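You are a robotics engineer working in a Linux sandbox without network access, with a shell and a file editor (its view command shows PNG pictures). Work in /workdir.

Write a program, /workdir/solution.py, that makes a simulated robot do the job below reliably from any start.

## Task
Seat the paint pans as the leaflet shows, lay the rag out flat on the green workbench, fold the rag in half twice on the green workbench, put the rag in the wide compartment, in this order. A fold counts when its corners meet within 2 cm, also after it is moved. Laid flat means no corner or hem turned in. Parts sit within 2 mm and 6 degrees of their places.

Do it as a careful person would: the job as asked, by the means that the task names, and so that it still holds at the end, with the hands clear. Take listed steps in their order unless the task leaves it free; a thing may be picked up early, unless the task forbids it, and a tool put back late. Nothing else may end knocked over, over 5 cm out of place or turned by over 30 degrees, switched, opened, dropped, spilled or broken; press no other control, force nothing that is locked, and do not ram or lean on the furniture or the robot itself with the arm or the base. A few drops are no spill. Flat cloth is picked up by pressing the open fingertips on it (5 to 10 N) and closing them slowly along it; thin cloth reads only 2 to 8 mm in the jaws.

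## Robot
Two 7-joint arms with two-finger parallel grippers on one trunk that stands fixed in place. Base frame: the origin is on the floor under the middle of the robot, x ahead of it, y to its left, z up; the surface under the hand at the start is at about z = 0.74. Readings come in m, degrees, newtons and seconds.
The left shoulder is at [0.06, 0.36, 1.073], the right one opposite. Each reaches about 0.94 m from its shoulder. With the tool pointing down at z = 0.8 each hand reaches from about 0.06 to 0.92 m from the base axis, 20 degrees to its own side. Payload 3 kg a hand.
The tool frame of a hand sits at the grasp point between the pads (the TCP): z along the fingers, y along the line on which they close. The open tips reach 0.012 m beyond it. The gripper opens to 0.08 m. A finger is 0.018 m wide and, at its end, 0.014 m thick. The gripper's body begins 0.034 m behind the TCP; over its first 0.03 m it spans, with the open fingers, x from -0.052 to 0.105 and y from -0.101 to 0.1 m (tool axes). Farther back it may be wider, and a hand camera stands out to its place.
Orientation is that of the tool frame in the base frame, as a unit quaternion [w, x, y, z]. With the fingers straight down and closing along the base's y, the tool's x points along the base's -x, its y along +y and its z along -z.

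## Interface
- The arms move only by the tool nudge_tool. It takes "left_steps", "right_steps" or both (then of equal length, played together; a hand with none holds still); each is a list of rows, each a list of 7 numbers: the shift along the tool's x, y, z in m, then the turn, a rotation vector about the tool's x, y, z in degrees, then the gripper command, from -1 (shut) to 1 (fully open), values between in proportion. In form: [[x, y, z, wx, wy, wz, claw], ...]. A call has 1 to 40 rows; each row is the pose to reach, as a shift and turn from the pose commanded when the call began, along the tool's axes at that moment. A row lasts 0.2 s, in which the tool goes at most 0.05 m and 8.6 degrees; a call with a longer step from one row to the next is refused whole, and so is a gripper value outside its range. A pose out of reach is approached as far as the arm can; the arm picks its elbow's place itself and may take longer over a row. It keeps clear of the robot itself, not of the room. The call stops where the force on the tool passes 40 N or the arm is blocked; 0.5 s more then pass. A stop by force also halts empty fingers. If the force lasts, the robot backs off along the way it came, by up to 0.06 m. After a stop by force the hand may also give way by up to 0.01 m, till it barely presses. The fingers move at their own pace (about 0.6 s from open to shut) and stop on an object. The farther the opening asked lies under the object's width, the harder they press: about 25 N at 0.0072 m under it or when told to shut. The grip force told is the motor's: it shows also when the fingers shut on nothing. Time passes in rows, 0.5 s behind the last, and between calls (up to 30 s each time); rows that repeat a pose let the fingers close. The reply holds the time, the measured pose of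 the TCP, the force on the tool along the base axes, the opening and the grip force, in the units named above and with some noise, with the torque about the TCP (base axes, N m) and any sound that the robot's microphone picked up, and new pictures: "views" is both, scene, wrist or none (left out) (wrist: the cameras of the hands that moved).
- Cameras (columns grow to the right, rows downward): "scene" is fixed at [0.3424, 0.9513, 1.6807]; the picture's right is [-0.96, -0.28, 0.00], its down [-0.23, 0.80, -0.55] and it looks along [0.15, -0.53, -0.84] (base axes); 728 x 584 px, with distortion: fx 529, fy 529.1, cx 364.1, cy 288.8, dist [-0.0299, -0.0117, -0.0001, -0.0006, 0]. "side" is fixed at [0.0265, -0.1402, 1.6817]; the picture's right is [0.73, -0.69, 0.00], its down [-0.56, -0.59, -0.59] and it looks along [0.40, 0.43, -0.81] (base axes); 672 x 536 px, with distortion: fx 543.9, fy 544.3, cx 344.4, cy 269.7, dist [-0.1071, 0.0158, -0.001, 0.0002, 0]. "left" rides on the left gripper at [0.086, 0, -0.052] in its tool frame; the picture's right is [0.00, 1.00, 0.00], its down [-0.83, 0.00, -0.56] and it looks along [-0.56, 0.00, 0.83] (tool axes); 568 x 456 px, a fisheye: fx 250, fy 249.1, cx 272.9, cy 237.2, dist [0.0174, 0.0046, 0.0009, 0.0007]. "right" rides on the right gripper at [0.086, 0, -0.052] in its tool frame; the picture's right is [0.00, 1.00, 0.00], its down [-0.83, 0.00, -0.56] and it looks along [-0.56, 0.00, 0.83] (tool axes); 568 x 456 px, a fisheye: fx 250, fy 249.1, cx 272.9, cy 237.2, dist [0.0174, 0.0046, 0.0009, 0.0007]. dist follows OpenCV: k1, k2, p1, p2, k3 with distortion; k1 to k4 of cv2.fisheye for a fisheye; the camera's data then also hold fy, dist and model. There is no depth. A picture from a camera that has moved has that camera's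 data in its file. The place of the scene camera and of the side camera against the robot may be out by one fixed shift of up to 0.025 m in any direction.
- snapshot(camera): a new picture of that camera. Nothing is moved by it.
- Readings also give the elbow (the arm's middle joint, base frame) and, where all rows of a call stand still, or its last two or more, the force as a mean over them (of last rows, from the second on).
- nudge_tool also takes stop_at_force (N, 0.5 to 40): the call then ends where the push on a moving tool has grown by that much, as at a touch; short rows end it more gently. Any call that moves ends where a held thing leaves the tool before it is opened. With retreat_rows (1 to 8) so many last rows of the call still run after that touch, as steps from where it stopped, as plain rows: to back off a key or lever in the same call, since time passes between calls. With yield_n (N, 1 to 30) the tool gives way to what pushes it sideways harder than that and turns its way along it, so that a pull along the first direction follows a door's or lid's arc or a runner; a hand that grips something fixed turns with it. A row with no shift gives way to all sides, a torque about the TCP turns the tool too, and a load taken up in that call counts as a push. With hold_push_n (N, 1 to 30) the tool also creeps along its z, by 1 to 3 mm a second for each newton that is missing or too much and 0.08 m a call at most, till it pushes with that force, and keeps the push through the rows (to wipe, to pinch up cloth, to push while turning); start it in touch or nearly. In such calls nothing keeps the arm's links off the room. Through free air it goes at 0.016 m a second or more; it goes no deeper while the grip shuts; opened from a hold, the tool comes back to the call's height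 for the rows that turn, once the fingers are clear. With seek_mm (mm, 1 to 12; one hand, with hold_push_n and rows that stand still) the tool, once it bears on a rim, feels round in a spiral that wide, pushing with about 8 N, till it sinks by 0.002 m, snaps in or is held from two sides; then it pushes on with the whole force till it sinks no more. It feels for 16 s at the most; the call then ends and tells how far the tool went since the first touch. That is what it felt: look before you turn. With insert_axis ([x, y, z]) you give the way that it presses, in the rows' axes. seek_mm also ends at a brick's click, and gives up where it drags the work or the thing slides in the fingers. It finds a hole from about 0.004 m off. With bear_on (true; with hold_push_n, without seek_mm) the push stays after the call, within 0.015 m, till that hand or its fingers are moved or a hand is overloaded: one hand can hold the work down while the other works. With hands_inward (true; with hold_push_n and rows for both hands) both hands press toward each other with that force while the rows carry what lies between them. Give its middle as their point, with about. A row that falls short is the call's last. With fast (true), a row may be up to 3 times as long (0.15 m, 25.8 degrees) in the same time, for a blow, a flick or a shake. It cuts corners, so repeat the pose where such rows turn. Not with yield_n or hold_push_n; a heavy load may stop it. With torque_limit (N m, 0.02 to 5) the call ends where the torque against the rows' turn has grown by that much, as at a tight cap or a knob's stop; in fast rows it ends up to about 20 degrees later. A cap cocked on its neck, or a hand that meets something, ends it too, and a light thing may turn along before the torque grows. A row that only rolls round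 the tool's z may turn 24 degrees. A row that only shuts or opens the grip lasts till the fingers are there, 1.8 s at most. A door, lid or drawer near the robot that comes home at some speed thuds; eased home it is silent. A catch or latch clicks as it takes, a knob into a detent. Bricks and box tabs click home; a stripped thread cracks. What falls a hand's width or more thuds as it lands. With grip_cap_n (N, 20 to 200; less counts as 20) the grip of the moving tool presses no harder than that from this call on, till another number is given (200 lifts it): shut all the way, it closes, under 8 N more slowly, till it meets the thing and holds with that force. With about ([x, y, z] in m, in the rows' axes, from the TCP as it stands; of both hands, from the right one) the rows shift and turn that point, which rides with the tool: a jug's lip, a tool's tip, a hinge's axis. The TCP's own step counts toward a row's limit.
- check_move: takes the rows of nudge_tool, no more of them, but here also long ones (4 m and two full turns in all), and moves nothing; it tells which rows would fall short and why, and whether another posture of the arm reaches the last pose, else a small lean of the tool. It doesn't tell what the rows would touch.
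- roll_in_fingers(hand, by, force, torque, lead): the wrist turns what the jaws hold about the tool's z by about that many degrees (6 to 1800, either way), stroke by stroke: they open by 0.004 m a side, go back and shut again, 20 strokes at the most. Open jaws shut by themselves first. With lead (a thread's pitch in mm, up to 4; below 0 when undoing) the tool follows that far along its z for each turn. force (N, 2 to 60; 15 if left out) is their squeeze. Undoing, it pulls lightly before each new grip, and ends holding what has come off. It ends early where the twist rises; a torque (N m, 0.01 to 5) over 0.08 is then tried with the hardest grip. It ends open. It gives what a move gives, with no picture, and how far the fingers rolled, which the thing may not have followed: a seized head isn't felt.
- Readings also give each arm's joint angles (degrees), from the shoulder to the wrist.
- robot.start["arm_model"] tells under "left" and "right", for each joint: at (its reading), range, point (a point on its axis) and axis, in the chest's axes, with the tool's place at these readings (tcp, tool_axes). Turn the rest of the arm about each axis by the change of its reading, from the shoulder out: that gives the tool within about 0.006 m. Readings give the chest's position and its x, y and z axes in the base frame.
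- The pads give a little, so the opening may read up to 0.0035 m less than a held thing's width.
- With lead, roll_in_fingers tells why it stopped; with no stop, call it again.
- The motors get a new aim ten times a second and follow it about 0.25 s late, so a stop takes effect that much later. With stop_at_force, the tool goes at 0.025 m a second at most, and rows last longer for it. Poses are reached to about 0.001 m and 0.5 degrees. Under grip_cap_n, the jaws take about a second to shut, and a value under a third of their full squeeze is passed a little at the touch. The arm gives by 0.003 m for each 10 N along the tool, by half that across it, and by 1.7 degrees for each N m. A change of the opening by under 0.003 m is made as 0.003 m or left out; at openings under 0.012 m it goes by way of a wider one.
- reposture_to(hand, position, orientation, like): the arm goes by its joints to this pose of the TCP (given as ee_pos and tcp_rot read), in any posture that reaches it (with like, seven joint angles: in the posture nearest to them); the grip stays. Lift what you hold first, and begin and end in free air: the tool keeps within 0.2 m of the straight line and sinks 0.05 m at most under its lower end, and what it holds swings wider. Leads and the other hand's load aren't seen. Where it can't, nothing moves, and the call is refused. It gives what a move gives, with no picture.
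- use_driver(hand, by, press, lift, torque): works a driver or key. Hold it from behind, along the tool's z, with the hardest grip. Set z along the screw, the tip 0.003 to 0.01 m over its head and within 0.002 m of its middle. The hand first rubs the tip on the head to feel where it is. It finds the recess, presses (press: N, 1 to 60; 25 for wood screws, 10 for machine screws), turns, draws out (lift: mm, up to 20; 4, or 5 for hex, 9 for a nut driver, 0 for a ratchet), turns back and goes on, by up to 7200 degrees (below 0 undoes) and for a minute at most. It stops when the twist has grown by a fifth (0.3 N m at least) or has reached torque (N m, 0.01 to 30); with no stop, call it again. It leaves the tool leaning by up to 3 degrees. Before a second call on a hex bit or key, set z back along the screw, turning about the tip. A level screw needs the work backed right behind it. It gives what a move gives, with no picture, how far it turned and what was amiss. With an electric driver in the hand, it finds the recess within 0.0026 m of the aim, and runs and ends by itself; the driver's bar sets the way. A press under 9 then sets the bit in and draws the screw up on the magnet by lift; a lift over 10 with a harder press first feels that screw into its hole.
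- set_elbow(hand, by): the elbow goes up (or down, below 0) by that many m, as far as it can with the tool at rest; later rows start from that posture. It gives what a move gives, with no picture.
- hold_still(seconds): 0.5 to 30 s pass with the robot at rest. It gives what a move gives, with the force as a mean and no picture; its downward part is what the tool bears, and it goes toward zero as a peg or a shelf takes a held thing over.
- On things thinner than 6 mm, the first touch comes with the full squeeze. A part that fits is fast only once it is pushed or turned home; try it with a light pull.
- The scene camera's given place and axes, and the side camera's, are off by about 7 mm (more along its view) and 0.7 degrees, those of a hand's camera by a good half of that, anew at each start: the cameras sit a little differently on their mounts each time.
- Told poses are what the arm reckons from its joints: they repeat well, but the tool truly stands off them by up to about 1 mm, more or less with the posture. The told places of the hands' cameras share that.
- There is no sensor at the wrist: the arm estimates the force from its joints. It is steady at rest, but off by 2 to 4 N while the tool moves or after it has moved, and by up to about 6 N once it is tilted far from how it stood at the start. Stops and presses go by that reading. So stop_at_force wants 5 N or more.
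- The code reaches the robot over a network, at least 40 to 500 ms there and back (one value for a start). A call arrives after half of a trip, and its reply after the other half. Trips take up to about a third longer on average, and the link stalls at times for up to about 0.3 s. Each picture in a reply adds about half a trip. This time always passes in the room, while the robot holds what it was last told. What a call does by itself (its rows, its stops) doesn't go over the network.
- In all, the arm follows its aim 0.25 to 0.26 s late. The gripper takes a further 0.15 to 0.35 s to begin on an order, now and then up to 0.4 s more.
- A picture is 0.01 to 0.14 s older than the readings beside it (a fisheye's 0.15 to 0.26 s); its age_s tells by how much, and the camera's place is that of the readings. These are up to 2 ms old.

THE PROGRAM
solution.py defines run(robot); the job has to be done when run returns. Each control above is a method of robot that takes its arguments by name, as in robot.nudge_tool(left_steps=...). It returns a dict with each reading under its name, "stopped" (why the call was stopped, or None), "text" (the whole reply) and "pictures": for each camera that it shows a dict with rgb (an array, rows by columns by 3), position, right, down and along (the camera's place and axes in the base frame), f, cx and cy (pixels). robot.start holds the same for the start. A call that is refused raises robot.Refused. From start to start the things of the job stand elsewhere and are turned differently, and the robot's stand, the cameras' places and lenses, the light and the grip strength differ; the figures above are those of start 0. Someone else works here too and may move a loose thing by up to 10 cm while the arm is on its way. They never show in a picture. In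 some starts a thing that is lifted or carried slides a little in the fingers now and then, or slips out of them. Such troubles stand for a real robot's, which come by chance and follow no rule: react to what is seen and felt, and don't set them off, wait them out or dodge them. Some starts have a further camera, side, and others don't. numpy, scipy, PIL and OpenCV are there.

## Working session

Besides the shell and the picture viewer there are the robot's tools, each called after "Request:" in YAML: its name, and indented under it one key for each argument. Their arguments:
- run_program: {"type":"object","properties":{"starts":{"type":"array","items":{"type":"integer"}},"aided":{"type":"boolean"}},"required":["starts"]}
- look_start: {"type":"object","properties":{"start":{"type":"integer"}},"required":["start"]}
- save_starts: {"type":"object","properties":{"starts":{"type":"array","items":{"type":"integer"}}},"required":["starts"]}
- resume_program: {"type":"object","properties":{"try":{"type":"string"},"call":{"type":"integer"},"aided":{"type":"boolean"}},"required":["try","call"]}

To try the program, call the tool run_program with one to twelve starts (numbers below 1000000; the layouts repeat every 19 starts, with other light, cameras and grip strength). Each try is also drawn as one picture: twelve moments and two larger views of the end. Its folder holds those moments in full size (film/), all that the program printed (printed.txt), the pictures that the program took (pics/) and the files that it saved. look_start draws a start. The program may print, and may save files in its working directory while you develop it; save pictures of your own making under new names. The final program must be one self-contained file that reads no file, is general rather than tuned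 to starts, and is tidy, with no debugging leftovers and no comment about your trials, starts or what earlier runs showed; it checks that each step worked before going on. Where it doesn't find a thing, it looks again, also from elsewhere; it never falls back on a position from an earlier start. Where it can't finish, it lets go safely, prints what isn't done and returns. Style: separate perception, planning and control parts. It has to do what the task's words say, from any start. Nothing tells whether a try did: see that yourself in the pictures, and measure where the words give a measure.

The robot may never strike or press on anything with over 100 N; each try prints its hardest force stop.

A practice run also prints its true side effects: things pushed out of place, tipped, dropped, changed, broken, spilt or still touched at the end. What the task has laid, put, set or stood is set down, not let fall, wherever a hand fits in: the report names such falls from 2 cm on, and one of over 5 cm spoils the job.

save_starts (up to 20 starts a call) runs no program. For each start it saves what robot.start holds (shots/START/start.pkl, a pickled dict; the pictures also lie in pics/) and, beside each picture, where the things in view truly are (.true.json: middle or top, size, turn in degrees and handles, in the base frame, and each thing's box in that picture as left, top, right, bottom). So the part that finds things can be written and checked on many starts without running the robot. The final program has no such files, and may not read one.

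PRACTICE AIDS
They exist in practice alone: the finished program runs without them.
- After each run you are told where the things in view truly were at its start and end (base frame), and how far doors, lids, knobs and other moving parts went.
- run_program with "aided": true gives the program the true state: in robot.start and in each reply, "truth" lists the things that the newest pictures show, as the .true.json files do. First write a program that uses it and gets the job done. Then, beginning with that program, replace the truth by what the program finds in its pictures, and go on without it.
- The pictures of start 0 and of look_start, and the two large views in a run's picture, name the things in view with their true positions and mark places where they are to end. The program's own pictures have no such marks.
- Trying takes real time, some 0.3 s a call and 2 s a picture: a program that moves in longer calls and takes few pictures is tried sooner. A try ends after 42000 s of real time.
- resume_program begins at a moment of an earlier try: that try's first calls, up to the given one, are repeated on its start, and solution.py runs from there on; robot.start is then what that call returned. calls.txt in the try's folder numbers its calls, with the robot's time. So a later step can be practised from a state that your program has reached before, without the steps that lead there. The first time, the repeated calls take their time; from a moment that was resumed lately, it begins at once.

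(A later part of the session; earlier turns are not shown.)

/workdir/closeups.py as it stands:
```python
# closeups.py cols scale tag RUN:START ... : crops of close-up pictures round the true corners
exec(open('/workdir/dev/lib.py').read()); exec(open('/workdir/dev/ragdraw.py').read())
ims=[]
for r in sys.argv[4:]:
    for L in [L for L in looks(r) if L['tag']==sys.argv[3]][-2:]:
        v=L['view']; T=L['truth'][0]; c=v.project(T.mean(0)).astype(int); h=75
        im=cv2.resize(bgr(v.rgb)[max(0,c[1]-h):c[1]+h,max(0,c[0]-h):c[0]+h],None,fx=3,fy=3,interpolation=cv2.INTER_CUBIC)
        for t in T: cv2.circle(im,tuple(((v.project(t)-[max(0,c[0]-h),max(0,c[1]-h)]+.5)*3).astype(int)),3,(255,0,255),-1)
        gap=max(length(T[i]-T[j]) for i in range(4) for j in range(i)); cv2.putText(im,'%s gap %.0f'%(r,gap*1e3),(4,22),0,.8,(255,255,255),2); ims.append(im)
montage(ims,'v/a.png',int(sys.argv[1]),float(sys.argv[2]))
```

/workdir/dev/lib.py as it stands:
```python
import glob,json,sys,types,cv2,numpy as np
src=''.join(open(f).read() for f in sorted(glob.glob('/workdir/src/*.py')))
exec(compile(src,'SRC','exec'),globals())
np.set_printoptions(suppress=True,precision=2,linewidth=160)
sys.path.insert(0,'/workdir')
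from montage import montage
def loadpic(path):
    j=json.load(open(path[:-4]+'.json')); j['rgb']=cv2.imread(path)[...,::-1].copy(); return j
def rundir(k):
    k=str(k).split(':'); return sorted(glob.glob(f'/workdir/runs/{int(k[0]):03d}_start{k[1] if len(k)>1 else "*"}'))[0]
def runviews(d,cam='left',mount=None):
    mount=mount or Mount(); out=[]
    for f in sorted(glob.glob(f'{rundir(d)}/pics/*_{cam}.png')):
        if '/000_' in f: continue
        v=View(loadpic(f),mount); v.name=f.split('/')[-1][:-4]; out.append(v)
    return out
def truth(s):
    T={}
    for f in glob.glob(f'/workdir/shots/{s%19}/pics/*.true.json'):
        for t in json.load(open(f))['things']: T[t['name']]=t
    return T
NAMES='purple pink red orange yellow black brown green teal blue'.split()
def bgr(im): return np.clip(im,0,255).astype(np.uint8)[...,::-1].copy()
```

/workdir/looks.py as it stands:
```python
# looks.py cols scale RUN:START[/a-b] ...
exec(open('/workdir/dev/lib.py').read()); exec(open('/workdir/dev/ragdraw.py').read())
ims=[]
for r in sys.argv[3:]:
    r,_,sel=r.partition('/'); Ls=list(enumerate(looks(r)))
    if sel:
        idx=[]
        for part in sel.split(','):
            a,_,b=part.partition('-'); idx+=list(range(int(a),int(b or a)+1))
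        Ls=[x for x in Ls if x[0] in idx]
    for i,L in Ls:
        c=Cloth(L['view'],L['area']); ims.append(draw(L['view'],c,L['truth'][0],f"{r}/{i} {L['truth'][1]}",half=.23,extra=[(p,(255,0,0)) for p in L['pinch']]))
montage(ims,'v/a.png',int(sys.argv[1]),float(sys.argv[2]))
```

Request:
run_program:
  starts: [104,107,111,106,100,112,113,114,115,116,117,118]
  aided: true

```text
start 104: the program ran to its end; ended at 859 s after 339 calls; force stops 0; side effects: none; picture: runs/081_start104/film.png
truly, at the start (base frame, m): yellow paint pan middle [0.358, 0.68, 0.756], turned 1.0 degrees; orange paint pan middle [0.351, 0.761, 0.756], turned -89.0 degrees; red paint pan middle [0.358, 0.516, 0.756], turned 0.0 degrees; pink paint pan middle [0.295, 0.434, 0.756], turned 2.0 degrees; purple paint pan middle [0.261, 0.806, 0.753], turned -17.0 degrees; blue paint pan middle [0.358, 0.434, 0.756], turned 3.0 degrees; teal paint pan middle [0.343, 0.617, 0.756], turned -92.0 degrees; green paint pan middle [0.294, 0.5, 0.756], turned 37.0 degrees; brown paint pan middle [0.295, 0.68, 0.756], turned 0.0 degrees; black paint pan middle [0.358, 0.817, 0.756], turned -84.0 degrees; rag middle [0.504, 0.161, 0.765], its own corners [[0.563, 0.161, 0.755], [0.488, 0.246, 0.756], [0.531, 0.177, 0.814], [0.497, 0.041, 0.741]], 22% lying open; green workbench top [0.657, 0.568, 0.74], turned 90.0 degrees; wide compartment top [0.527, 0.691, 0.755], turned 90.0 degrees; blue t-shirt middle [0.715, -0.279, 0.735], its own corners (two of the hem, then the upper outer ends) [[0.72, -0.198, 0.702], [0.738, -0.274, 0.701], [0.617, -0.295, 0.701], [0.788, -0.218, 0.703]], the middle of its top edge [0.662, -0.371, 0.702], 17% lying open
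truly, at the end (base frame, m): yellow paint pan middle [0.358, 0.68, 0.756], turned 1.0 degrees; orange paint pan middle [0.351, 0.761, 0.756], turned -89.0 degrees; red paint pan middle [0.358, 0.516, 0.756], turned 0.0 degrees; pink paint pan middle [0.295, 0.434, 0.756], turned 2.0 degrees; purple paint pan middle [0.261, 0.806, 0.753], turned -16.0 degrees; blue paint pan middle [0.358, 0.434, 0.756], turned 3.0 degrees; teal paint pan middle [0.343, 0.617, 0.756], turned -92.0 degrees; green paint pan middle [0.294, 0.5, 0.756], turned 37.0 degrees; brown paint pan middle [0.295, 0.68, 0.756], turned 0.0 degrees; black paint pan middle [0.358, 0.817, 0.756], turned -84.0 degrees; rag middle [0.604, 0.0, 0.754], its own corners [[0.703, 0.026, 0.741], [0.509, 0.041, 0.752], [0.498, 0.06, 0.741], [0.662, 0.066, 0.748]], 28% lying open; green workbench top [0.657, 0.568, 0.74], turned 90.0 degrees; wide compartment top [0.527, 0.692, 0.755], turned 90.0 degrees; paint leaflet middle [0.805, 0.569, 0.873], turned -91.0 degrees; sketch box middle [0.527, 0.598, 0.761], turned -90.0 degrees; paint board middle [0.465, 0.598, 0.75], turned -90.0 degrees
Setback: the corners of the folded rag do not meet.
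Setback: the rag is in the compartment, but its corners do not meet.

start 107: the program ran to its end; ended at 1027 s after 342 calls; force stops 0; side effects: none; picture: runs/081_start107/film.png
truly, at the start (base frame, m): yellow paint pan middle [0.351, 0.723, 0.756], turned -44.0 degrees; orange paint pan middle [0.295, 0.648, 0.756], turned 3.0 degrees; red paint pan middle [0.358, 0.566, 0.756], turned 0.0 degrees; pink paint pan middle [0.295, 0.484, 0.756], turned 2.0 degrees; purple paint pan middle [0.254, 0.855, 0.747], turned 180.0 degrees; blue paint pan middle [0.373, 0.497, 0.756], turned 12.0 degrees; teal paint pan middle [0.356, 0.619, 0.756], turned -99.0 degrees; green paint pan middle [0.295, 0.566, 0.756], turned -1.0 degrees; brown paint pan middle [0.261, 0.717, 0.753], turned 37.0 degrees; black paint pan middle [0.328, 0.861, 0.756], turned 180.0 degrees; rag middle [0.463, 0.134, 0.766], its own corners [[0.511, 0.163, 0.745], [0.444, 0.236, 0.741], [0.508, 0.188, 0.777], [0.481, 0.026, 0.741]], 19% lying open; green workbench top [0.657, 0.618, 0.74], turned 90.0 degrees; wide compartment top [0.527, 0.741, 0.755], turned 90.0 degrees; sketch box middle [0.527, 0.648, 0.761], turned -90.0 degrees; paint board middle [0.465, 0.648, 0.75], turned -90.0 degrees; paint leaflet middle [0.772, 0.561, 0.873], turned -90.0 degrees
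truly, at the end (base frame, m): yellow paint pan middle [0.351, 0.723, 0.756], turned -44.0 degrees; orange paint pan middle [0.295, 0.648, 0.756], turned 3.0 degrees; red paint pan middle [0.358, 0.566, 0.756], turned 0.0 degrees; pink paint pan middle [0.295, 0.484, 0.756], turned 2.0 degrees; purple paint pan middle [0.254, 0.855, 0.747], turned 180.0 degrees; blue paint pan middle [0.373, 0.497, 0.756], turned 12.0 degrees; teal paint pan middle [0.356, 0.619, 0.756], turned -99.0 degrees; green paint pan middle [0.295, 0.566, 0.756], turned -1.0 degrees; brown paint pan middle [0.261, 0.717, 0.753], turned 37.0 degrees; black paint pan middle [0.328, 0.861, 0.756], turned 180.0 degrees; rag middle [0.595, 0.147, 0.741], its own corners [[0.753, 0.302, 0.741], [0.752, -0.01, 0.741], [0.442, -0.009, 0.741], [0.438, 0.298, 0.741]], 100% lying open; green workbench top [0.657, 0.618, 0.74], turned 90.0 degrees; wide compartment top [0.527, 0.741, 0.755], turned 90.0 degrees; blue t-shirt middle [0.715, -0.229, 0.735], its own corners (two of the hem, then the upper outer ends) [[0.72, -0.148, 0.702], [0.738, -0.224, 0.701], [0.617, -0.245, 0.701], [0.788, -0.168, 0.703]], the middle of its top edge [0.662, -0.321, 0.702], 17% lying open; sketch box middle [0.527, 0.648, 0.761], turned -90.0 degrees; paint leaflet middle [0.792, 0.571, 0.873], turned -86.0 degrees

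start 111: the program ran to its end; ended at 658 s after 247 calls; force stops 0; side effects: none; picture: runs/081_start111/film.png
truly, at the start (base frame, m): yellow paint pan middle [0.408, 0.73, 0.756], turned 1.0 degrees; orange paint pan middle [0.309, 0.629, 0.753], turned 67.0 degrees; red paint pan middle [0.408, 0.566, 0.756], turned 0.0 degrees; pink paint pan middle [0.345, 0.484, 0.756], turned 2.0 degrees; purple paint pan middle [0.343, 0.825, 0.756], turned 126.0 degrees; blue paint pan middle [0.411, 0.507, 0.756], turned 82.0 degrees; teal paint pan middle [0.408, 0.648, 0.756], turned -3.0 degrees; green paint pan middle [0.345, 0.566, 0.756], turned -1.0 degrees; brown paint pan middle [0.361, 0.691, 0.756], turned 176.0 degrees; black paint pan middle [0.408, 0.812, 0.756], turned -2.0 degrees; rag middle [0.52, 0.154, 0.767], its own corners [[0.57, 0.168, 0.751], [0.513, 0.259, 0.742], [0.578, 0.207, 0.774], [0.569, 0.047, 0.742]], 20% lying open; green workbench top [0.707, 0.618, 0.74], turned 90.0 degrees; wide compartment top [0.577, 0.741, 0.755], turned 90.0 degrees; paint board middle [0.515, 0.648, 0.75], turned -90.0 degrees; sketch box middle [0.577, 0.648, 0.761], turned -90.0 degrees
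truly, at the end (base frame, m): yellow paint pan middle [0.408, 0.73, 0.756], turned 1.0 degrees; orange paint pan middle [0.309, 0.629, 0.753], turned 67.0 degrees; red paint pan middle [0.408, 0.566, 0.756], turned 0.0 degrees; pink paint pan middle [0.345, 0.484, 0.756], turned 2.0 degrees; purple paint pan middle [0.343, 0.825, 0.756], turned 126.0 degrees; blue paint pan middle [0.411, 0.507, 0.756], turned 82.0 degrees; teal paint pan middle [0.408, 0.648, 0.756], turned -3.0 degrees; green paint pan middle [0.345, 0.566, 0.756], turned -1.0 degrees; brown paint pan middle [0.361, 0.691, 0.756], turned 176.0 degrees; black paint pan middle [0.408, 0.812, 0.756], turned -2.0 degrees; rag middle [0.484, 0.14, 0.744], its own corners [[0.412, 0.216, 0.745], [0.411, 0.214, 0.75], [0.414, 0.216, 0.741], [0.413, 0.214, 0.742]], 26% lying open; green workbench top [0.707, 0.618, 0.74], turned 90.0 degrees; wide compartment top [0.577, 0.741, 0.755], turned 90.0 degrees
Setback: the corners of the folded rag do not meet.
Setback: the corners of the folded rag do not meet.

start 106: the program ran to its end; ended at 1830 s after 735 calls; force stops 0; side effects: none; picture: runs/081_start106/film.png
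truly, at the start (base frame, m): yellow paint pan middle [0.416, 0.613, 0.756], turned -150.0 degrees; orange paint pan middle [0.329, 0.762, 0.756], turned 90.0 degrees; red paint pan middle [0.408, 0.466, 0.756], turned 0.0 degrees; pink paint pan middle [0.345, 0.384, 0.756], turned 2.0 degrees; purple paint pan middle [0.345, 0.712, 0.756], turned -3.0 degrees; blue paint pan middle [0.408, 0.384, 0.756], turned 3.0 degrees; teal paint pan middle [0.4, 0.536, 0.756], turned 23.0 degrees; green paint pan middle [0.345, 0.466, 0.756], turned -1.0 degrees; brown paint pan middle [0.311, 0.554, 0.754], turned 61.0 degrees; black paint pan middle [0.356, 0.628, 0.756], turned -94.0 degrees; rag middle [0.589, 0.05, 0.765], its own corners [[0.624, 0.074, 0.741], [0.547, 0.141, 0.748], [0.611, 0.038, 0.792], [0.593, -0.097, 0.741]], 24% lying open; green workbench top [0.707, 0.518, 0.74], turned 90.0 degrees; wide compartment top [0.577, 0.641, 0.755], turned 90.0 degrees; paint board middle [0.515, 0.548, 0.75], turned -90.0 degrees; sketch box middle [0.577, 0.548, 0.761], turned -90.0 degrees
truly, at the end (base frame, m): yellow paint pan middle [0.416, 0.613, 0.756], turned -150.0 degrees; orange paint pan middle [0.329, 0.762, 0.756], turned 90.0 degrees; red paint pan middle [0.408, 0.466, 0.756], turned 0.0 degrees; pink paint pan middle [0.345, 0.384, 0.756], turned 2.0 degrees; purple paint pan middle [0.345, 0.712, 0.756], turned -3.0 degrees; blue paint pan middle [0.408, 0.384, 0.756], turned 3.0 degrees; teal paint pan middle [0.4, 0.536, 0.756], turned 23.0 degrees; green paint pan middle [0.345, 0.466, 0.756], turned -1.0 degrees; brown paint pan middle [0.311, 0.554, 0.754], turned 61.0 degrees; black paint pan middle [0.356, 0.628, 0.756], turned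 -94.0 degrees; rag middle [0.63, 0.006, 0.743], its own corners [[0.78, 0.158, 0.741], [0.508, 0.133, 0.757], [0.472, -0.147, 0.748], [0.77, -0.131, 0.741]], 92% lying open; green workbench top [0.707, 0.518, 0.74], turned 90.0 degrees; wide compartment top [0.577, 0.642, 0.755], turned 90.0 degrees; blue t-shirt middle [0.765, -0.329, 0.735], its own corners (two of the hem, then the upper outer ends) [[0.77, -0.248, 0.702], [0.788, -0.324, 0.701], [0.667, -0.345, 0.701], [0.838, -0.268, 0.703]], the middle of its top edge [0.712, -0.421, 0.702], 17% lying open; paint leaflet middle [0.843, 0.553, 0.873], turned -94.0 degrees; sketch box middle [0.577, 0.548, 0.761], turned -90.0 degrees
Setback: the rag is in the compartment, but its corners do not meet.

start 100: the program ran to its end; ended at 741 s after 291 calls; force stops 1, the hardest at 40 N; side effects: none; picture: runs/081_start100/film.png
truly, at the start (base frame, m): yellow paint pan middle [0.408, 0.73, 0.756], turned 1.0 degrees; orange paint pan middle [0.361, 0.651, 0.756], turned -3.0 degrees; red paint pan middle [0.408, 0.566, 0.756], turned 0.0 degrees; pink paint pan middle [0.307, 0.489, 0.753], turned 128.0 degrees; purple paint pan middle [0.335, 0.851, 0.756], turned -179.0 degrees; blue paint pan middle [0.408, 0.484, 0.756], turned 3.0 degrees; teal paint pan middle [0.408, 0.648, 0.756], turned -3.0 degrees; green paint pan middle [0.345, 0.566, 0.756], turned -1.0 degrees; brown paint pan middle [0.311, 0.763, 0.753], turned -22.0 degrees; black paint pan middle [0.409, 0.859, 0.756], turned -35.0 degrees; rag middle [0.544, 0.139, 0.765], its own corners [[0.593, 0.138, 0.741], [0.554, 0.255, 0.754], [0.568, 0.145, 0.792], [0.53, 0.005, 0.741]], 23% lying open; green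 workbench top [0.707, 0.618, 0.74], turned 90.0 degrees; wide compartment top [0.577, 0.742, 0.755], turned 90.0 degrees; paint board middle [0.515, 0.648, 0.75], turned -90.0 degrees; sketch box middle [0.577, 0.648, 0.761], turned -90.0 degrees
truly, at the end (base frame, m): yellow paint pan middle [0.408, 0.73, 0.756], turned 1.0 degrees; orange paint pan middle [0.361, 0.651, 0.756], turned -3.0 degrees; red paint pan middle [0.408, 0.566, 0.756], turned 0.0 degrees; pink paint pan middle [0.307, 0.489, 0.753], turned 128.0 degrees; purple paint pan middle [0.335, 0.851, 0.756], turned -179.0 degrees; blue paint pan middle [0.408, 0.484, 0.756], turned 3.0 degrees; teal paint pan middle [0.408, 0.648, 0.756], turned -3.0 degrees; green paint pan middle [0.345, 0.566, 0.756], turned -1.0 degrees; brown paint pan middle [0.311, 0.763, 0.753], turned -22.0 degrees; black paint pan middle [0.409, 0.859, 0.756], turned -35.0 degrees; rag middle [0.465, 0.129, 0.744], its own corners [[0.54, 0.205, 0.742], [0.536, 0.202, 0.741], [0.54, 0.199, 0.748], [0.541, 0.204, 0.744]], 27% lying open; green workbench top [0.707, 0.618, 0.74], turned 90.0 degrees; wide compartment top [0.577, 0.742, 0.755], turned 90.0 degrees
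Setback: the corners of the folded rag do not meet.
Setback: the corners of the folded rag do not meet.

start 112: the program ran to its end; ended at 927 s after 365 calls; force stops 0; side effects: none; picture: runs/081_start112/film.png
truly, at the start (base frame, m): yellow paint pan middle [0.458, 0.68, 0.756], turned 1.0 degrees; orange paint pan middle [0.395, 0.598, 0.756], turned 3.0 degrees; red paint pan middle [0.458, 0.516, 0.756], turned 0.0 degrees; pink paint pan middle [0.365, 0.439, 0.755], turned 68.0 degrees; purple paint pan middle [0.405, 0.795, 0.756], turned 77.0 degrees; blue paint pan middle [0.458, 0.434, 0.756], turned 3.0 degrees; teal paint pan middle [0.458, 0.598, 0.756], turned -3.0 degrees; green paint pan middle [0.36, 0.519, 0.752], turned 180.0 degrees; brown paint pan middle [0.361, 0.705, 0.753], turned -27.0 degrees; black paint pan middle [0.458, 0.762, 0.756], turned -2.0 degrees; rag middle [0.51, 0.124, 0.768], its own corners [[0.561, 0.139, 0.743], [0.503, 0.202, 0.76], [0.581, 0.139, 0.794], [0.533, 0.0, 0.741]], 21% lying open; green workbench top [0.757, 0.568, 0.74], turned 90.0 degrees; wide compartment top [0.627, 0.691, 0.755], turned 90.0 degrees; paint board middle [0.565, 0.598, 0.75], turned -90.0 degrees; sketch box middle [0.627, 0.598, 0.761], turned -90.0 degrees
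truly, at the end (base frame, m): yellow paint pan middle [0.458, 0.68, 0.756], turned 1.0 degrees; orange paint pan middle [0.395, 0.598, 0.756], turned 3.0 degrees; red paint pan middle [0.458, 0.516, 0.756], turned 0.0 degrees; pink paint pan middle [0.364, 0.439, 0.754], turned 68.0 degrees; purple paint pan middle [0.405, 0.795, 0.756], turned 77.0 degrees; blue paint pan middle [0.458, 0.434, 0.756], turned 3.0 degrees; teal paint pan middle [0.458, 0.598, 0.756], turned -3.0 degrees; green paint pan middle [0.36, 0.519, 0.752], turned -180.0 degrees; brown paint pan middle [0.361, 0.705, 0.753], turned -27.0 degrees; black paint pan middle [0.458, 0.762, 0.756], turned -2.0 degrees; rag middle [0.631, 0.694, 0.759], its own corners [[0.546, 0.762, 0.759], [0.55, 0.762, 0.756], [0.556, 0.764, 0.768], [0.553, 0.762, 0.768]], 26% lying open; green workbench top [0.757, 0.568, 0.74], turned 90.0 degrees; wide compartment top [0.627, 0.692, 0.755], turned 90.0 degrees; paint board middle [0.565, 0.598, 0.75], turned -90.0 degrees; sketch box middle [0.627, 0.598, 0.761], turned -90.0 degrees
Setback: the corners of the folded rag do not meet.

start 113: the program ran to its end; ended at 1190 s after 456 calls; force stops 0; side effects: none; picture: runs/081_start113/film.png
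truly, at the start (base frame, m): yellow paint pan middle [0.358, 0.68, 0.756], turned 1.0 degrees; orange paint pan middle [0.295, 0.598, 0.756], turned 3.0 degrees; red paint pan middle [0.358, 0.516, 0.756], turned 0.0 degrees; pink paint pan middle [0.295, 0.434, 0.756], turned 2.0 degrees; purple paint pan middle [0.261, 0.807, 0.753], turned -10.0 degrees; blue paint pan middle [0.358, 0.434, 0.756], turned 3.0 degrees; teal paint pan middle [0.358, 0.598, 0.756], turned -3.0 degrees; green paint pan middle [0.291, 0.53, 0.756], turned 87.0 degrees; brown paint pan middle [0.303, 0.707, 0.756], turned -21.0 degrees; black paint pan middle [0.331, 0.807, 0.756], turned 47.0 degrees; rag middle [0.442, 0.09, 0.762], its own corners [[0.488, 0.096, 0.741], [0.459, 0.203, 0.749], [0.449, 0.103, 0.786], [0.429, -0.042, 0.741]], 26% lying open; green workbench top [0.657, 0.568, 0.74], turned 90.0 degrees; wide compartment top [0.527, 0.692, 0.755], turned 90.0 degrees; paint board middle [0.465, 0.598, 0.75], turned -90.0 degrees; sketch box middle [0.527, 0.598, 0.761], turned -90.0 degrees; blue t-shirt middle [0.715, -0.279, 0.735], its own corners (two of the hem, then the upper outer ends) [[0.72, -0.198, 0.702], [0.738, -0.274, 0.701], [0.617, -0.295, 0.701], [0.788, -0.218, 0.703]], the middle of its top edge [0.663, -0.37, 0.702], 17% lying open
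truly, at the end (base frame, m): yellow paint pan middle [0.358, 0.68, 0.756], turned 1.0 degrees; orange paint pan middle [0.295, 0.598, 0.756], turned 3.0 degrees; red paint pan middle [0.358, 0.516, 0.756], turned 0.0 degrees; pink paint pan middle [0.295, 0.434, 0.756], turned 2.0 degrees; purple paint pan middle [0.261, 0.807, 0.753], turned -10.0 degrees; blue paint pan middle [0.358, 0.434, 0.756], turned 3.0 degrees; teal paint pan middle [0.358, 0.598, 0.756], turned -3.0 degrees; green paint pan middle [0.291, 0.53, 0.756], turned 87.0 degrees; brown paint pan middle [0.303, 0.707, 0.756], turned -21.0 degrees; black paint pan middle [0.331, 0.807, 0.756], turned 47.0 degrees; rag middle [0.599, 0.041, 0.754], its own corners [[0.54, 0.115, 0.742], [0.721, 0.005, 0.745], [0.609, 0.011, 0.741], [0.496, 0.19, 0.741]], 36% lying open; green workbench top [0.657, 0.568, 0.74], turned 90.0 degrees; wide compartment top [0.527, 0.692, 0.755], turned 90.0 degrees; paint leaflet middle [0.785, 0.545, 0.873], turned -89.0 degrees; sketch box middle [0.527, 0.598, 0.761], turned -90.0 degrees; paint board middle [0.465, 0.598, 0.75], turned -90.0 degrees
Setback: the rag is not folded a second time.
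Setback: the rag is in the compartment, but its corners do not meet.

start 114: the program ran to its end; ended at 1111 s after 388 calls; force stops 0; side effects: none; picture: runs/081_start114/film.png
truly, at the start (base frame, m): yellow paint pan middle [0.408, 0.63, 0.756], turned 1.0 degrees; orange paint pan middle [0.345, 0.548, 0.756], turned 3.0 degrees; red paint pan middle [0.401, 0.475, 0.756], turned 6.0 degrees; pink paint pan middle [0.329, 0.401, 0.756], turned 2.0 degrees; purple paint pan middle [0.328, 0.757, 0.756], turned 31.0 degrees; blue paint pan middle [0.397, 0.383, 0.756], turned 150.0 degrees; teal paint pan middle [0.408, 0.548, 0.756], turned -3.0 degrees; green paint pan middle [0.321, 0.486, 0.756], turned 91.0 degrees; brown paint pan middle [0.306, 0.652, 0.751], turned -180.0 degrees; black paint pan middle [0.417, 0.722, 0.756], turned -11.0 degrees; rag middle [0.475, 0.019, 0.766], its own corners [[0.517, 0.038, 0.741], [0.443, 0.127, 0.742], [0.529, 0.08, 0.78], [0.473, -0.075, 0.741]], 19% lying open; green workbench top [0.707, 0.518, 0.74], turned 90.0 degrees; wide compartment top [0.577, 0.641, 0.755], turned 90.0 degrees; paint board middle [0.515, 0.548, 0.75], turned -90.0 degrees; sketch box middle [0.577, 0.548, 0.761], turned -90.0 degrees; paint leaflet middle [0.845, 0.513, 0.873], turned -91.0 degrees
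truly, at the end (base frame, m): yellow paint pan middle [0.408, 0.63, 0.756], turned 1.0 degrees; orange paint pan middle [0.345, 0.548, 0.756], turned 3.0 degrees; red paint pan middle [0.401, 0.475, 0.756], turned 6.0 degrees; pink paint pan middle [0.329, 0.401, 0.756], turned 2.0 degrees; purple paint pan middle [0.328, 0.757, 0.756], turned 31.0 degrees; blue paint pan middle [0.397, 0.383, 0.756], turned 150.0 degrees; teal paint pan middle [0.408, 0.548, 0.756], turned -3.0 degrees; green paint pan middle [0.321, 0.486, 0.756], turned 91.0 degrees; brown paint pan middle [0.306, 0.652, 0.751], turned -180.0 degrees; black paint pan middle [0.417, 0.722, 0.756], turned -11.0 degrees; rag middle [0.575, -0.015, 0.75], its own corners [[0.469, 0.135, 0.742], [0.568, 0.068, 0.741], [0.712, -0.008, 0.755], [0.524, 0.046, 0.741]], 35% lying open; green workbench top [0.707, 0.518, 0.74], turned 90.0 degrees; wide compartment top [0.577, 0.642, 0.755], turned 90.0 degrees; paint leaflet middle [0.845, 0.513, 0.873], turned -91.0 degrees; sketch box middle [0.577, 0.548, 0.761], turned -90.0 degrees; paint board middle [0.515, 0.548, 0.75], turned -90.0 degrees
Setback: the corners of the folded rag do not meet.
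Setback: the rag is in the compartment, but its corners do not meet.

start 115: the program ran to its end; ended at 1115 s after 398 calls; force stops 0; side effects: none; picture: runs/081_start115/film.png
truly, at the start (base frame, m): yellow paint pan middle [0.408, 0.63, 0.756], turned 1.0 degrees; orange paint pan middle [0.33, 0.54, 0.756], turned 36.0 degrees; red paint pan middle [0.408, 0.466, 0.756], turned 0.0 degrees; pink paint pan middle [0.315, 0.387, 0.755], turned 90.0 degrees; purple paint pan middle [0.321, 0.699, 0.756], turned -43.0 degrees; blue paint pan middle [0.408, 0.384, 0.756], turned 3.0 degrees; teal paint pan middle [0.408, 0.548, 0.756], turned -3.0 degrees; green paint pan middle [0.345, 0.466, 0.756], turned -1.0 degrees; brown paint pan middle [0.345, 0.63, 0.756], turned 0.0 degrees; black paint pan middle [0.377, 0.76, 0.756], turned 108.0 degrees; rag middle [0.515, 0.011, 0.767], its own corners [[0.563, 0.024, 0.741], [0.497, 0.104, 0.741], [0.566, 0.063, 0.797], [0.497, -0.109, 0.741]], 21% lying open; green workbench top [0.707, 0.518, 0.74], turned 90.0 degrees; wide compartment top [0.577, 0.642, 0.755], turned 90.0 degrees; paint board middle [0.515, 0.548, 0.75], turned -90.0 degrees; sketch box middle [0.577, 0.548, 0.761], turned -90.0 degrees
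truly, at the end (base frame, m): yellow paint pan middle [0.408, 0.63, 0.756], turned 1.0 degrees; orange paint pan middle [0.33, 0.54, 0.756], turned 36.0 degrees; red paint pan middle [0.408, 0.466, 0.756], turned 0.0 degrees; pink paint pan middle [0.315, 0.387, 0.755], turned 90.0 degrees; purple paint pan middle [0.321, 0.699, 0.756], turned -43.0 degrees; blue paint pan middle [0.408, 0.384, 0.756], turned 3.0 degrees; teal paint pan middle [0.408, 0.548, 0.756], turned -3.0 degrees; green paint pan middle [0.345, 0.466, 0.756], turned -1.0 degrees; brown paint pan middle [0.345, 0.63, 0.756], turned 0.0 degrees; black paint pan middle [0.377, 0.76, 0.756], turned 108.0 degrees; rag middle [0.484, 0.018, 0.744], its own corners [[0.406, 0.091, 0.754], [0.412, 0.087, 0.741], [0.411, 0.088, 0.743], [0.406, 0.091, 0.752]], 27% lying open; green workbench top [0.707, 0.518, 0.74], turned 90.0 degrees; wide compartment top [0.577, 0.642, 0.755], turned 90.0 degrees
Setback: the corners of the folded rag do not meet.
Setback: the corners of the folded rag do not meet.

start 116: the program ran to its end; ended at 593 s after 206 calls; force stops 0; side effects: none; picture: runs/081_start116/film.png
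truly, at the start (base frame, m): yellow paint pan middle [0.408, 0.63, 0.756], turned 1.0 degrees; orange paint pan middle [0.317, 0.537, 0.755], turned -81.0 degrees; red paint pan middle [0.415, 0.492, 0.756], turned 101.0 degrees; pink paint pan middle [0.312, 0.392, 0.754], turned -71.0 degrees; purple paint pan middle [0.308, 0.742, 0.753], turned -102.0 degrees; blue paint pan middle [0.408, 0.384, 0.756], turned 3.0 degrees; teal paint pan middle [0.408, 0.548, 0.756], turned -3.0 degrees; green paint pan middle [0.323, 0.456, 0.756], turned 42.0 degrees; brown paint pan middle [0.321, 0.612, 0.756], turned -33.0 degrees; black paint pan middle [0.408, 0.712, 0.756], turned -2.0 degrees; rag middle [0.469, 0.021, 0.766], its own corners [[0.504, 0.051, 0.754], [0.444, 0.113, 0.758], [0.506, 0.076, 0.799], [0.457, -0.073, 0.741]], 20% lying open; green workbench top [0.707, 0.518, 0.74], turned 90.0 degrees; wide compartment top [0.577, 0.641, 0.755], turned 90.0 degrees; paint board middle [0.515, 0.548, 0.75], turned -90.0 degrees; sketch box middle [0.577, 0.548, 0.761], turned -90.0 degrees
truly, at the end (base frame, m): yellow paint pan middle [0.408, 0.63, 0.756], turned 1.0 degrees; orange paint pan middle [0.317, 0.537, 0.755], turned -81.0 degrees; red paint pan middle [0.415, 0.492, 0.756], turned 101.0 degrees; pink paint pan middle [0.312, 0.392, 0.754], turned -71.0 degrees; purple paint pan middle [0.308, 0.742, 0.753], turned -102.0 degrees; blue paint pan middle [0.408, 0.384, 0.756], turned 3.0 degrees; teal paint pan middle [0.408, 0.548, 0.756], turned -3.0 degrees; green paint pan middle [0.323, 0.456, 0.756], turned 42.0 degrees; brown paint pan middle [0.321, 0.612, 0.756], turned -33.0 degrees; black paint pan middle [0.408, 0.712, 0.756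], turned -2.0 degrees; rag middle [0.581, 0.652, 0.759], its own corners [[0.498, 0.712, 0.763], [0.499, 0.716, 0.756], [0.496, 0.712, 0.76], [0.494, 0.712, 0.761]], 27% lying open; green workbench top [0.707, 0.518, 0.74], turned 90.0 degrees; wide compartment top [0.577, 0.642, 0.755], turned 90.0 degrees; paint board middle [0.515, 0.548, 0.75], turned -90.0 degrees; sketch box middle [0.577, 0.548, 0.761], turned -90.0 degrees; paint leaflet middle [0.846, 0.477, 0.873], turned -92.0 degrees

start 117: the program ran to its end; ended at 1082 s after 373 calls; force stops 0; side effects: none; picture: runs/081_start117/film.png
truly, at the start (base frame, m): yellow paint pan middle [0.358, 0.63, 0.756], turned 1.0 degrees; orange paint pan middle [0.261, 0.528, 0.754], turned 137.0 degrees; red paint pan middle [0.358, 0.466, 0.756], turned 0.0 degrees; pink paint pan middle [0.258, 0.408, 0.751], turned -179.0 degrees; purple paint pan middle [0.279, 0.675, 0.756], turned 11.0 degrees; blue paint pan middle [0.319, 0.38, 0.756], turned -174.0 degrees; teal paint pan middle [0.346, 0.535, 0.756], turned 19.0 degrees; green paint pan middle [0.295, 0.466, 0.756], turned -1.0 degrees; brown paint pan middle [0.284, 0.591, 0.756], turned 123.0 degrees; black paint pan middle [0.37, 0.746, 0.756], turned -3.0 degrees; rag middle [0.409, 0.065, 0.765], its own corners [[0.459, 0.087, 0.744], [0.407, 0.179, 0.741], [0.473, 0.113, 0.772], [0.418, -0.047, 0.741]], 20% lying open; green workbench top [0.657, 0.518, 0.74], turned 90.0 degrees; wide compartment top [0.527, 0.641, 0.755], turned 90.0 degrees
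truly, at the end (base frame, m): yellow paint pan middle [0.358, 0.63, 0.756], turned 1.0 degrees; orange paint pan middle [0.261, 0.528, 0.754], turned 137.0 degrees; red paint pan middle [0.358, 0.466, 0.756], turned 0.0 degrees; pink paint pan middle [0.258, 0.408, 0.751], turned -179.0 degrees; purple paint pan middle [0.279, 0.675, 0.756], turned 11.0 degrees; blue paint pan middle [0.319, 0.38, 0.756], turned -174.0 degrees; teal paint pan middle [0.346, 0.535, 0.756], turned 19.0 degrees; green paint pan middle [0.295, 0.466, 0.756], turned -1.0 degrees; brown paint pan middle [0.284, 0.591, 0.756], turned 123.0 degrees; black paint pan middle [0.37, 0.746, 0.756], turned -3.0 degrees; rag middle [0.567, 0.047, 0.742], its own corners [[0.35, 0.037, 0.741], [0.58, -0.157, 0.751], [0.786, 0.049, 0.741], [0.563, 0.271, 0.741]], 98% lying open; green workbench top [0.657, 0.518, 0.74], turned 90.0 degrees; wide compartment top [0.527, 0.641, 0.755], turned 90.0 degrees; blue t-shirt middle [0.715, -0.329, 0.735], its own corners (two of the hem, then the upper outer ends) [[0.72, -0.248, 0.702], [0.738, -0.324, 0.701], [0.617, -0.345, 0.701], [0.788, -0.268, 0.703]], the middle of its top edge [0.662, -0.421, 0.702], 17% lying open; paint leaflet middle [0.81, 0.433, 0.873], turned -83.0 degrees; sketch box middle [0.527, 0.548, 0.761], turned -90.0 degrees

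start 118: the program ran to its end; ended at 772 s after 315 calls; force stops 0; side effects: none; picture: runs/081_start118/film.png
truly, at the start (base frame, m): yellow paint pan middle [0.408, 0.63, 0.756], turned 1.0 degrees; orange paint pan middle [0.306, 0.555, 0.752], turned -150.0 degrees; red paint pan middle [0.408, 0.466, 0.756], turned 0.0 degrees; pink paint pan middle [0.345, 0.384, 0.756], turned 2.0 degrees; purple paint pan middle [0.343, 0.74, 0.756], turned 60.0 degrees; blue paint pan middle [0.408, 0.384, 0.756], turned 3.0 degrees; teal paint pan middle [0.408, 0.548, 0.756], turned -3.0 degrees; green paint pan middle [0.323, 0.48, 0.756], turned 124.0 degrees; brown paint pan middle [0.324, 0.663, 0.756], turned -89.0 degrees; black paint pan middle [0.408, 0.712, 0.756], turned -2.0 degrees; rag middle [0.551, 0.077, 0.766], its own corners [[0.604, 0.087, 0.749], [0.542, 0.174, 0.745], [0.617, 0.123, 0.774], [0.56, -0.044, 0.742]], 19% lying open; green workbench top [0.707, 0.518, 0.74], turned 90.0 degrees; wide compartment top [0.577, 0.641, 0.755], turned 90.0 degrees; paint board middle [0.515, 0.548, 0.75], turned -90.0 degrees; sketch box middle [0.577, 0.548, 0.761], turned -90.0 degrees
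truly, at the end (base frame, m): yellow paint pan middle [0.408, 0.63, 0.756], turned 1.0 degrees; orange paint pan middle [0.306, 0.555, 0.752], turned -150.0 degrees; red paint pan middle [0.408, 0.466, 0.756], turned 0.0 degrees; pink paint pan middle [0.345, 0.384, 0.756], turned 2.0 degrees; purple paint pan middle [0.343, 0.74, 0.756], turned 60.0 degrees; blue paint pan middle [0.408, 0.384, 0.756], turned 3.0 degrees; teal paint pan middle [0.408, 0.548, 0.756], turned -3.0 degrees; green paint pan middle [0.323, 0.48, 0.756], turned 124.0 degrees; brown paint pan middle [0.324, 0.663, 0.756], turned -89.0 degrees; black paint pan middle [0.408, 0.712, 0.756], turned -2.0 degrees; rag middle [0.47, 0.031, 0.744], its own corners [[0.542, 0.102, 0.749], [0.542, 0.108, 0.743], [0.545, 0.108, 0.744], [0.542, 0.106, 0.746]], 26% lying open; green workbench top [0.707, 0.518, 0.74], turned 90.0 degrees; wide compartment top [0.577, 0.641, 0.755], turned 90.0 degrees
Setback: the corners of the folded rag do not meet.
Setback: the corners of the folded rag do not meet.
```

```bash
cd /workdir; for d in runs/081_start*; do echo $d; grep -E "== (feel|tips|SETB|UNF)|WHERE|FORCE" $d/log.txt | sed -e 's/x \[.*z \[/z[/' | cut -c1-420; done
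```

```text
runs/081_start100
[146] == feel [6.1 6.9 5.6] bench gap 12 z[2 2 1 5] top 19
[150] == tips padc [25  7] gap 12 z[2 2 1 5] top 19
[150] == SETBACK the corners of the folded rag do not meet
[185]    FORCE nudge_tool {'hold_push_n': 5.55} [('left', [0.732, 0.2359, 0.7556], [-0.5, 0.7, 1.7], [-7.6, 52.6, 20.6, 91.0, -24.7, 41.5, -65.9]), ('right', [0.7292, -0.0219, 0.7521], [-1.9, -0.9, 0.9], [23.9, 62.1, 4.3, 68.9, -5.0, 49.2, -60.5])]
[185]    WHERE ['run', 'put_rag_away', '_lf2', 'lay_flat', 'lay_anew', 'lay_by_both', 'spread', 'follow'] {'left': [0.6994, 0.236, 0.7557], 'right': [0.6968, -0.0218, 0.7543]} stopped in row 11 (right hand): the force on the tool passed its limit at 40 N (the readings are from after the stop); the commanded pose is now the measured one
[285] == feel [6.  6.6 5.3] bench gap 9 z[2 1 8 4] top 14
[289] == tips padc [15  9] gap 9 z[2 1 8 4] top 14
[289] == SETBACK the corners of the folded rag do not meet
[291] == UNFINISHED dev cap
runs/081_start104
[119] == feel [4.7 2.4 5. ] bench gap 24 z[3 4 6 1] top 36
[123] == tips padc [29 26] gap 24 z[3 4 6 1] top 36
[123] == SETBACK the corners of the folded rag do not meet
[279] == feel [4.8 5.7 4.7] bench gap 7 z[9 4 5 6] top 19
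[283] == tips padc [9 4] gap 7 z[9 4 5 6] top 19
[317] == feel [5.4 5.9 4.6] box gap 8 z[27 20 20 22] top 35
[321] == tips close [14  9] gap 8 z[27 20 20 22] top 35
[321] == SETBACK the rag is in the compartment, but its corners do not meet
[339] == UNFINISHED dev cap
runs/081_start106
[334] == feel [5.4 5.2 5. ] bench gap 45 z[6 4 5 3] top 17
[338] == tips padc [16 15] gap 45 z[6 4 5 3] top 16
[374] == feel [4.7 5.2 3.9] box gap 43 z[26 19 21 19] top 30
[378] == tips close [18 11] gap 44 z[26 19 21 19] top 30
[378] == SETBACK the rag is in the compartment, but its corners do not meet
[735] == UNFINISHED the rag does not lie flat
runs/081_start107
[342] == UNFINISHED the rag does not lie flat
runs/081_start111
[118] == feel [4.4 4.3 4.8] bench gap 20 z[ 7  3  1 16] top 17
[122] == tips padc [30 20] gap 19 z[ 8  3  1 16] top 16
[122] == SETBACK the corners of the folded rag do not meet
[241] == feel [5.2 4.2 5.8] bench gap 10 z[ 5 10  1  2] top 16
[245] == tips padc [11  4] gap 10 z[ 5 10  1  2] top 16
[245] == SETBACK the corners of the folded rag do not meet
[247] == UNFINISHED dev cap
runs/081_start112
[178] == feel [5.8 6.8 4.8] bench gap 15 z[ 4  1  9 12] top 15
[182] == tips padc [19 10] gap 14 z[ 4  1  9 12] top 15
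[182] == SETBACK the corners of the folded rag do not meet
[322] == feel [5.4 5.7 5.1] bench gap 13 z[ 5  2 11 11] top 12
[326] == tips padc [19 12] gap 13 z[ 5  2 11 11] top 14
[360] == feel [5.6 5.8 4.9] box gap 14 z[19 16 28 28] top 29
[364] == tips close [21 11] gap 14 z[19 16 28 28] top 29
runs/081_start113
[217] == SETBACK the rag is not folded a second time
[394] == feel [5.3 5.8 4.9] bench gap 15 z[8 8 1 2] top 18
[398] == tips padc [22 16] gap 15 z[8 8 1 2] top 18
[434] == feel [5.5 6.1 5.2] box gap 15 z[24 24 16 18] top 30
[438] == tips close [25 15] gap 15 z[24 24 16 18] top 30
[438] == SETBACK the rag is in the compartment, but its corners do not meet
[456] == UNFINISHED dev cap
runs/081_start114
[219] == feel [5.3 7.  5. ] bench gap 13 z[ 6  4  1 10] top 17
[223] == tips padc [18 10] gap 13 z[ 6  4  1 10] top 17
[223] == SETBACK the corners of the folded rag do not meet
[328] == feel [5.5 5.5 5.1] bench gap 30 z[3 7 9 2] top 19
[332] == tips padc [29  3] gap 30 z[3 7 9 2] top 19
[366] == feel [4.6 4.9 4.2] box gap 31 z[19 20 21 17] top 32
[370] == tips close [31 35] gap 31 z[19 20 21 17] top 32
[370] == SETBACK the rag is in the compartment, but its corners do not meet
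[388] == UNFINISHED dev cap
runs/081_start115
[153] == feel [4.4 5.1 4.6] bench gap 17 z[4 7 1 3] top 22
[157] == tips padc [23 19] gap 17 z[4 7 1 3] top 22
[157] == SETBACK the corners of the folded rag do not meet
[392] == feel [4.3 4.1 5.3] bench gap 16 z[15  1  3 12] top 16
[396] == tips padc [21  3] gap 15 z[14  1  3 12] top 17
[396] == SETBACK the corners of the folded rag do not meet
[398] == UNFINISHED dev cap
runs/081_start116
[163] == feel [4.5 5.4 4.3] bench gap 9 z[6 1 3 4] top 18
[167] == tips padc [9 7] gap 9 z[6 1 3 4] top 18
[201] == feel [4.2 4.2 3.5] box gap 8 z[23 16 20 21] top 29
[205] == tips close [13  6] gap 8 z[23 16 20 21] top 28
runs/081_start117
[373] == UNFINISHED the rag does not lie flat
runs/081_start118
[150] == feel [4.5 4.1 4.5] bench gap 24 z[1 3 5 7] top 17
[154] == tips padc [30 25] gap 24 z[1 3 5 8] top 17
[154] == SETBACK the corners of the folded rag do not meet
[309] == feel [4.6 5.8 3.7] bench gap 8 z[9 3 5 6] top 15
[313] == tips padc [13 10] gap 8 z[9 3 4 6] top 15
[313] == SETBACK the corners of the folded rag do not meet
[315] == UNFINISHED dev cap
```

```bash
cd /workdir && awk -F'[][]' '$2>=230 && $2<=380' runs/081_start106/log.txt | cut -c1-220; echo; awk -F'[][]' '$2>=270 && $2<=372' runs/081_start114/log.txt | cut -c1-220
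```

```text
[231] look 17 L1 size 1.00 [319 312 312 313]  open 1.0 0.752 ears FLAT [3 2 3 6] z [ 1 12  1  1] t 476
[233]   curls est [1 9 0 3] true [ 1 12  1  1]
[233]   uncurl
[233]   slide [568  54] [568  -1] 0
[241] UNWIND right [7.2, -23.0, -0.1, 150.6, -0.1, 52.4, -22.8]
[248]   draw [6.0, 35.2, 13.8, 124.4, -21.1, 22.5, -52.5]
[251]   draw [4.6, 34.8, 13.8, 125.4, -21.2, 21.9, -53.6]
[256] look 19 L1 size 1.00 [319 311 313 313]  open 1.0 0.752 ears FLAT [3 2 3 6] z [ 1 12  1  1] t 523
[258]   curls est [1 8 0 4] true [ 1 12  1  1]
[258]   uncurl
[258]   slide [568  54] [568  -1] 0
[271]   draw [7.2, 35.0, 12.8, 124.5, -19.2, 22.2, -54.1]
[274]   draw [5.8, 34.7, 12.9, 125.3, -19.2, 21.8, -55.3]
[279] look 21 L1 size 1.00 [319 312 312 313]  open 1.0 0.751 ears FLAT [2 2 3 5] z [ 1 11  1  1] t 564
[281]   curls est [1 9 0 3] true [ 1 11  1  1]
[281] == flat [-1. -0.]
[286]   pinch True l [667 146 759] y-135 w3.1 r [475 -47 759] y45 w2.5  c3@153 c1@152
[293] look 23 L2 size 0.50 [159 314 156 318]  gap 15 x [613 617 617 611] y [-147 -141  169  168] z [ 1 14 10  7] top 16 t 607
[293]   slide [550 172] [477  94] -1
[295] UNWIND left [-6.4, -24.0, -0.6, 151.5, -0.5, 52.5, -36.6]
[304] look 24 L2 size 0.45 [159 281 154 283] cut gap 22 x [537 542 544 538] y [-218 -222   90   90] z [-15   6  10   7] top 16 t 634
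[310]   take True right [ 483 -193] yaw 1.1 lean 35 w 2.8
[312]   arc far 89 span 316 gap 33 x [534 540 546 539] y [-227 -199   85   85] z [15 31 10  7] top 31
[317] look 25 L4 size 0.25 [154 158 155 161]  gap 48 x [532 507 546 541] y [97 60 85 86] z [21  4  4  2] top 21 t 667
[317]   tamp
[322] look 26 L4 size 0.25 [154 158 156 159]  gap 45 x [534 508 546 541] y [98 61 85 86] z [6 4 4 2] top 19 t 677
[334] == feel [5.4 5.2 5. ] bench gap 45 x [536 509 547 541] y [95 61 85 85] z [6 4 5 3] top 17
[338] == tips padc [16 15] gap 45 x [536 509 547 541] y [95 61 85 85] z [6 4 5 3] top 16
[342] UNWIND right [7.3, -23.1, -0.2, 150.8, -0.1, 52.2, -22.8]
[343]   slide [467  19] [ 414 -120] -136
[350] look 29 L4 size 0.24 [157 138 134 159] cut gap 44 x [416 413 403 408] y [-224 -182 -224 -220] z [ 6  4 -3 -3] top 17 t 742
[355]   take True left [ 410 -193] yaw 0.7 lean 35 w 7.4
[362] == stowed 30 L4 size 0.25 [154 155 153 155]  gap 43 x [498 530 503 504] y [710 688 721 720] z [25 19 22 20] top 32 
[374] == feel [4.7 5.2 3.9] box gap 43 x [499 531 503 504] y [711 688 721 721] z [26 19 21 19] top 30
[378] == tips close [18 11] gap 44 x [499 531 503 504] y [711 688 722 721] z [26 19 21 19] top 30
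[378] == SETBACK the rag is in the compartment, but its corners do not meet

[273] look 21 L1 size 1.00 [309 317 315 313]  open 0.99 0.747 ears FLAT [4 6 2 2] z [1 1 1 1] t 797
[275]   curls est [0 2 1 1] true [1 1 1 1]
[275] == flat [-1.  0.]
[280]   pinch True l [557 142 759] y-92 w2.5 r [ 549 -126  759] y88 w2.9  c0@155 c1@154
[287] look 23 L2 size 0.51 [317 159 314 158]  gap 4 x [616 613 610 613] y [ 167 -147 -149  168] z [2 1 1 1] top 12 t 839
[287]   slide [551 169] [475  92] 0
[296] look 24 L2 size 0.45 [157 281 158 280] cut gap 4 x [540 540 537 537] y [  90 -222 -224   91] z [ 2 -5 -6  1] top 7 t 863
[302]   take True right [ 475 -195] yaw 0.0 lean 35 w 2.9
[304]   arc far 88 span 316 gap 2 x [540 536 535 538] y [  85 -226 -227   86] z [ 2 17 16  1] top 28
[305]    SHORT right hand out of reach, approached as far as the arm can: row 26 (row 26: joint 1 at its end (1 is at the shoulder); short by 0.004 m and 1.0 degrees)
[306]    SHORT right hand out of reach, approached as far as the arm can: row 2 (row 2: joint 1, 2 at its end (1 is at the shoulder); short by 0.007 m and 0.0 degrees)
[309] UNWIND right [7.4, -24.1, -0.3, 151.6, -0.2, 52.3, -22.7]
[311] look 25 L4 size 0.27 [164 159 165 159]  gap 29 x [540 544 545 538] y [85 61 59 86] z [2 8 9 1] top 20 t 905
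[311]   tamp
[316] look 26 L4 size 0.27 [163 159 164 159]  gap 29 x [541 544 545 538] y [85 61 59 86] z [2 7 9 1] top 20 t 916
[328] == feel [5.5 5.5 5.1] bench gap 30 x [541 545 545 538] y [85 61 58 86] z [3 7 9 2] top 19
[332] == tips padc [29  3] gap 30 x [541 544 545 538] y [85 61 58 86] z [3 7 9 2] top 19
[335]   slide [465   2] [ 410 -122] -134
[342] look 29 L4 size 0.25 [157 143 131 165] cut gap 34 x [419 397 395 421] y [-230 -219 -218 -230] z [ -9   6   8 -10] top 17 t 984
[347]   take True left [ 410 -195] yaw 0.6 lean 35 w 6.5
[354] == stowed 30 L4 size 0.26 [161 149 169 158]  gap 30 x [493 517 521 491] y [715 716 717 715] z [19 20 22 18] top 31 
[366] == feel [4.6 4.9 4.2] box gap 31 x [493 517 522 491] y [715 717 718 715] z [19 20 21 17] top 32
[370] == tips close [31 35] gap 31 x [493 517 522 491] y [715 717 718 715] z [19 20 21 17] top 32
[370] == SETBACK the rag is in the compartment, but its corners do not meet
```

```bash
cd /workdir && cat dev/looks.py; ls dev; cat dev/closeups.py | head -40
```

```text
b1.py
base0.py
cal_test.py
cam0.py
chain.py
close.py
curl.py
curl2.py
curl_test.py
dbg.py
drawx.py
e1.py
e2.py
e3.py
ears.py
endpics.py
feel.py
finals.py
flat_data.py
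fold1.py
force.py
full.py
full_rag.py
hooks_pan.py
hooks_rag.py
layers.py
lib.py
p1.py
p2.py
plan_test.py
press.py
q1.py
q2.py
q3.py
q4.py
q5.py
r1.py
r2.py
ragdraw.py
ragonly.py
rounds.py
seq.py
seq2.py
solution_077.py
spot.py
src_048
src_073
src_077
src_before_q
stages.py
states.py
stowed_test.py
strips.py
t1.py
t2.py
t3.py
tipped.py
tipped_test.py
tips_test.py
toppics.py
u1.py
u2.py
u3.py
u4.py
unused.py
x1.py
x2.py
x3.py
x4.py
x_common.py
x_fold.py
x_q.pycat: dev/looks.py: No such file or directory
cat: dev/closeups.py: No such file or directory
```

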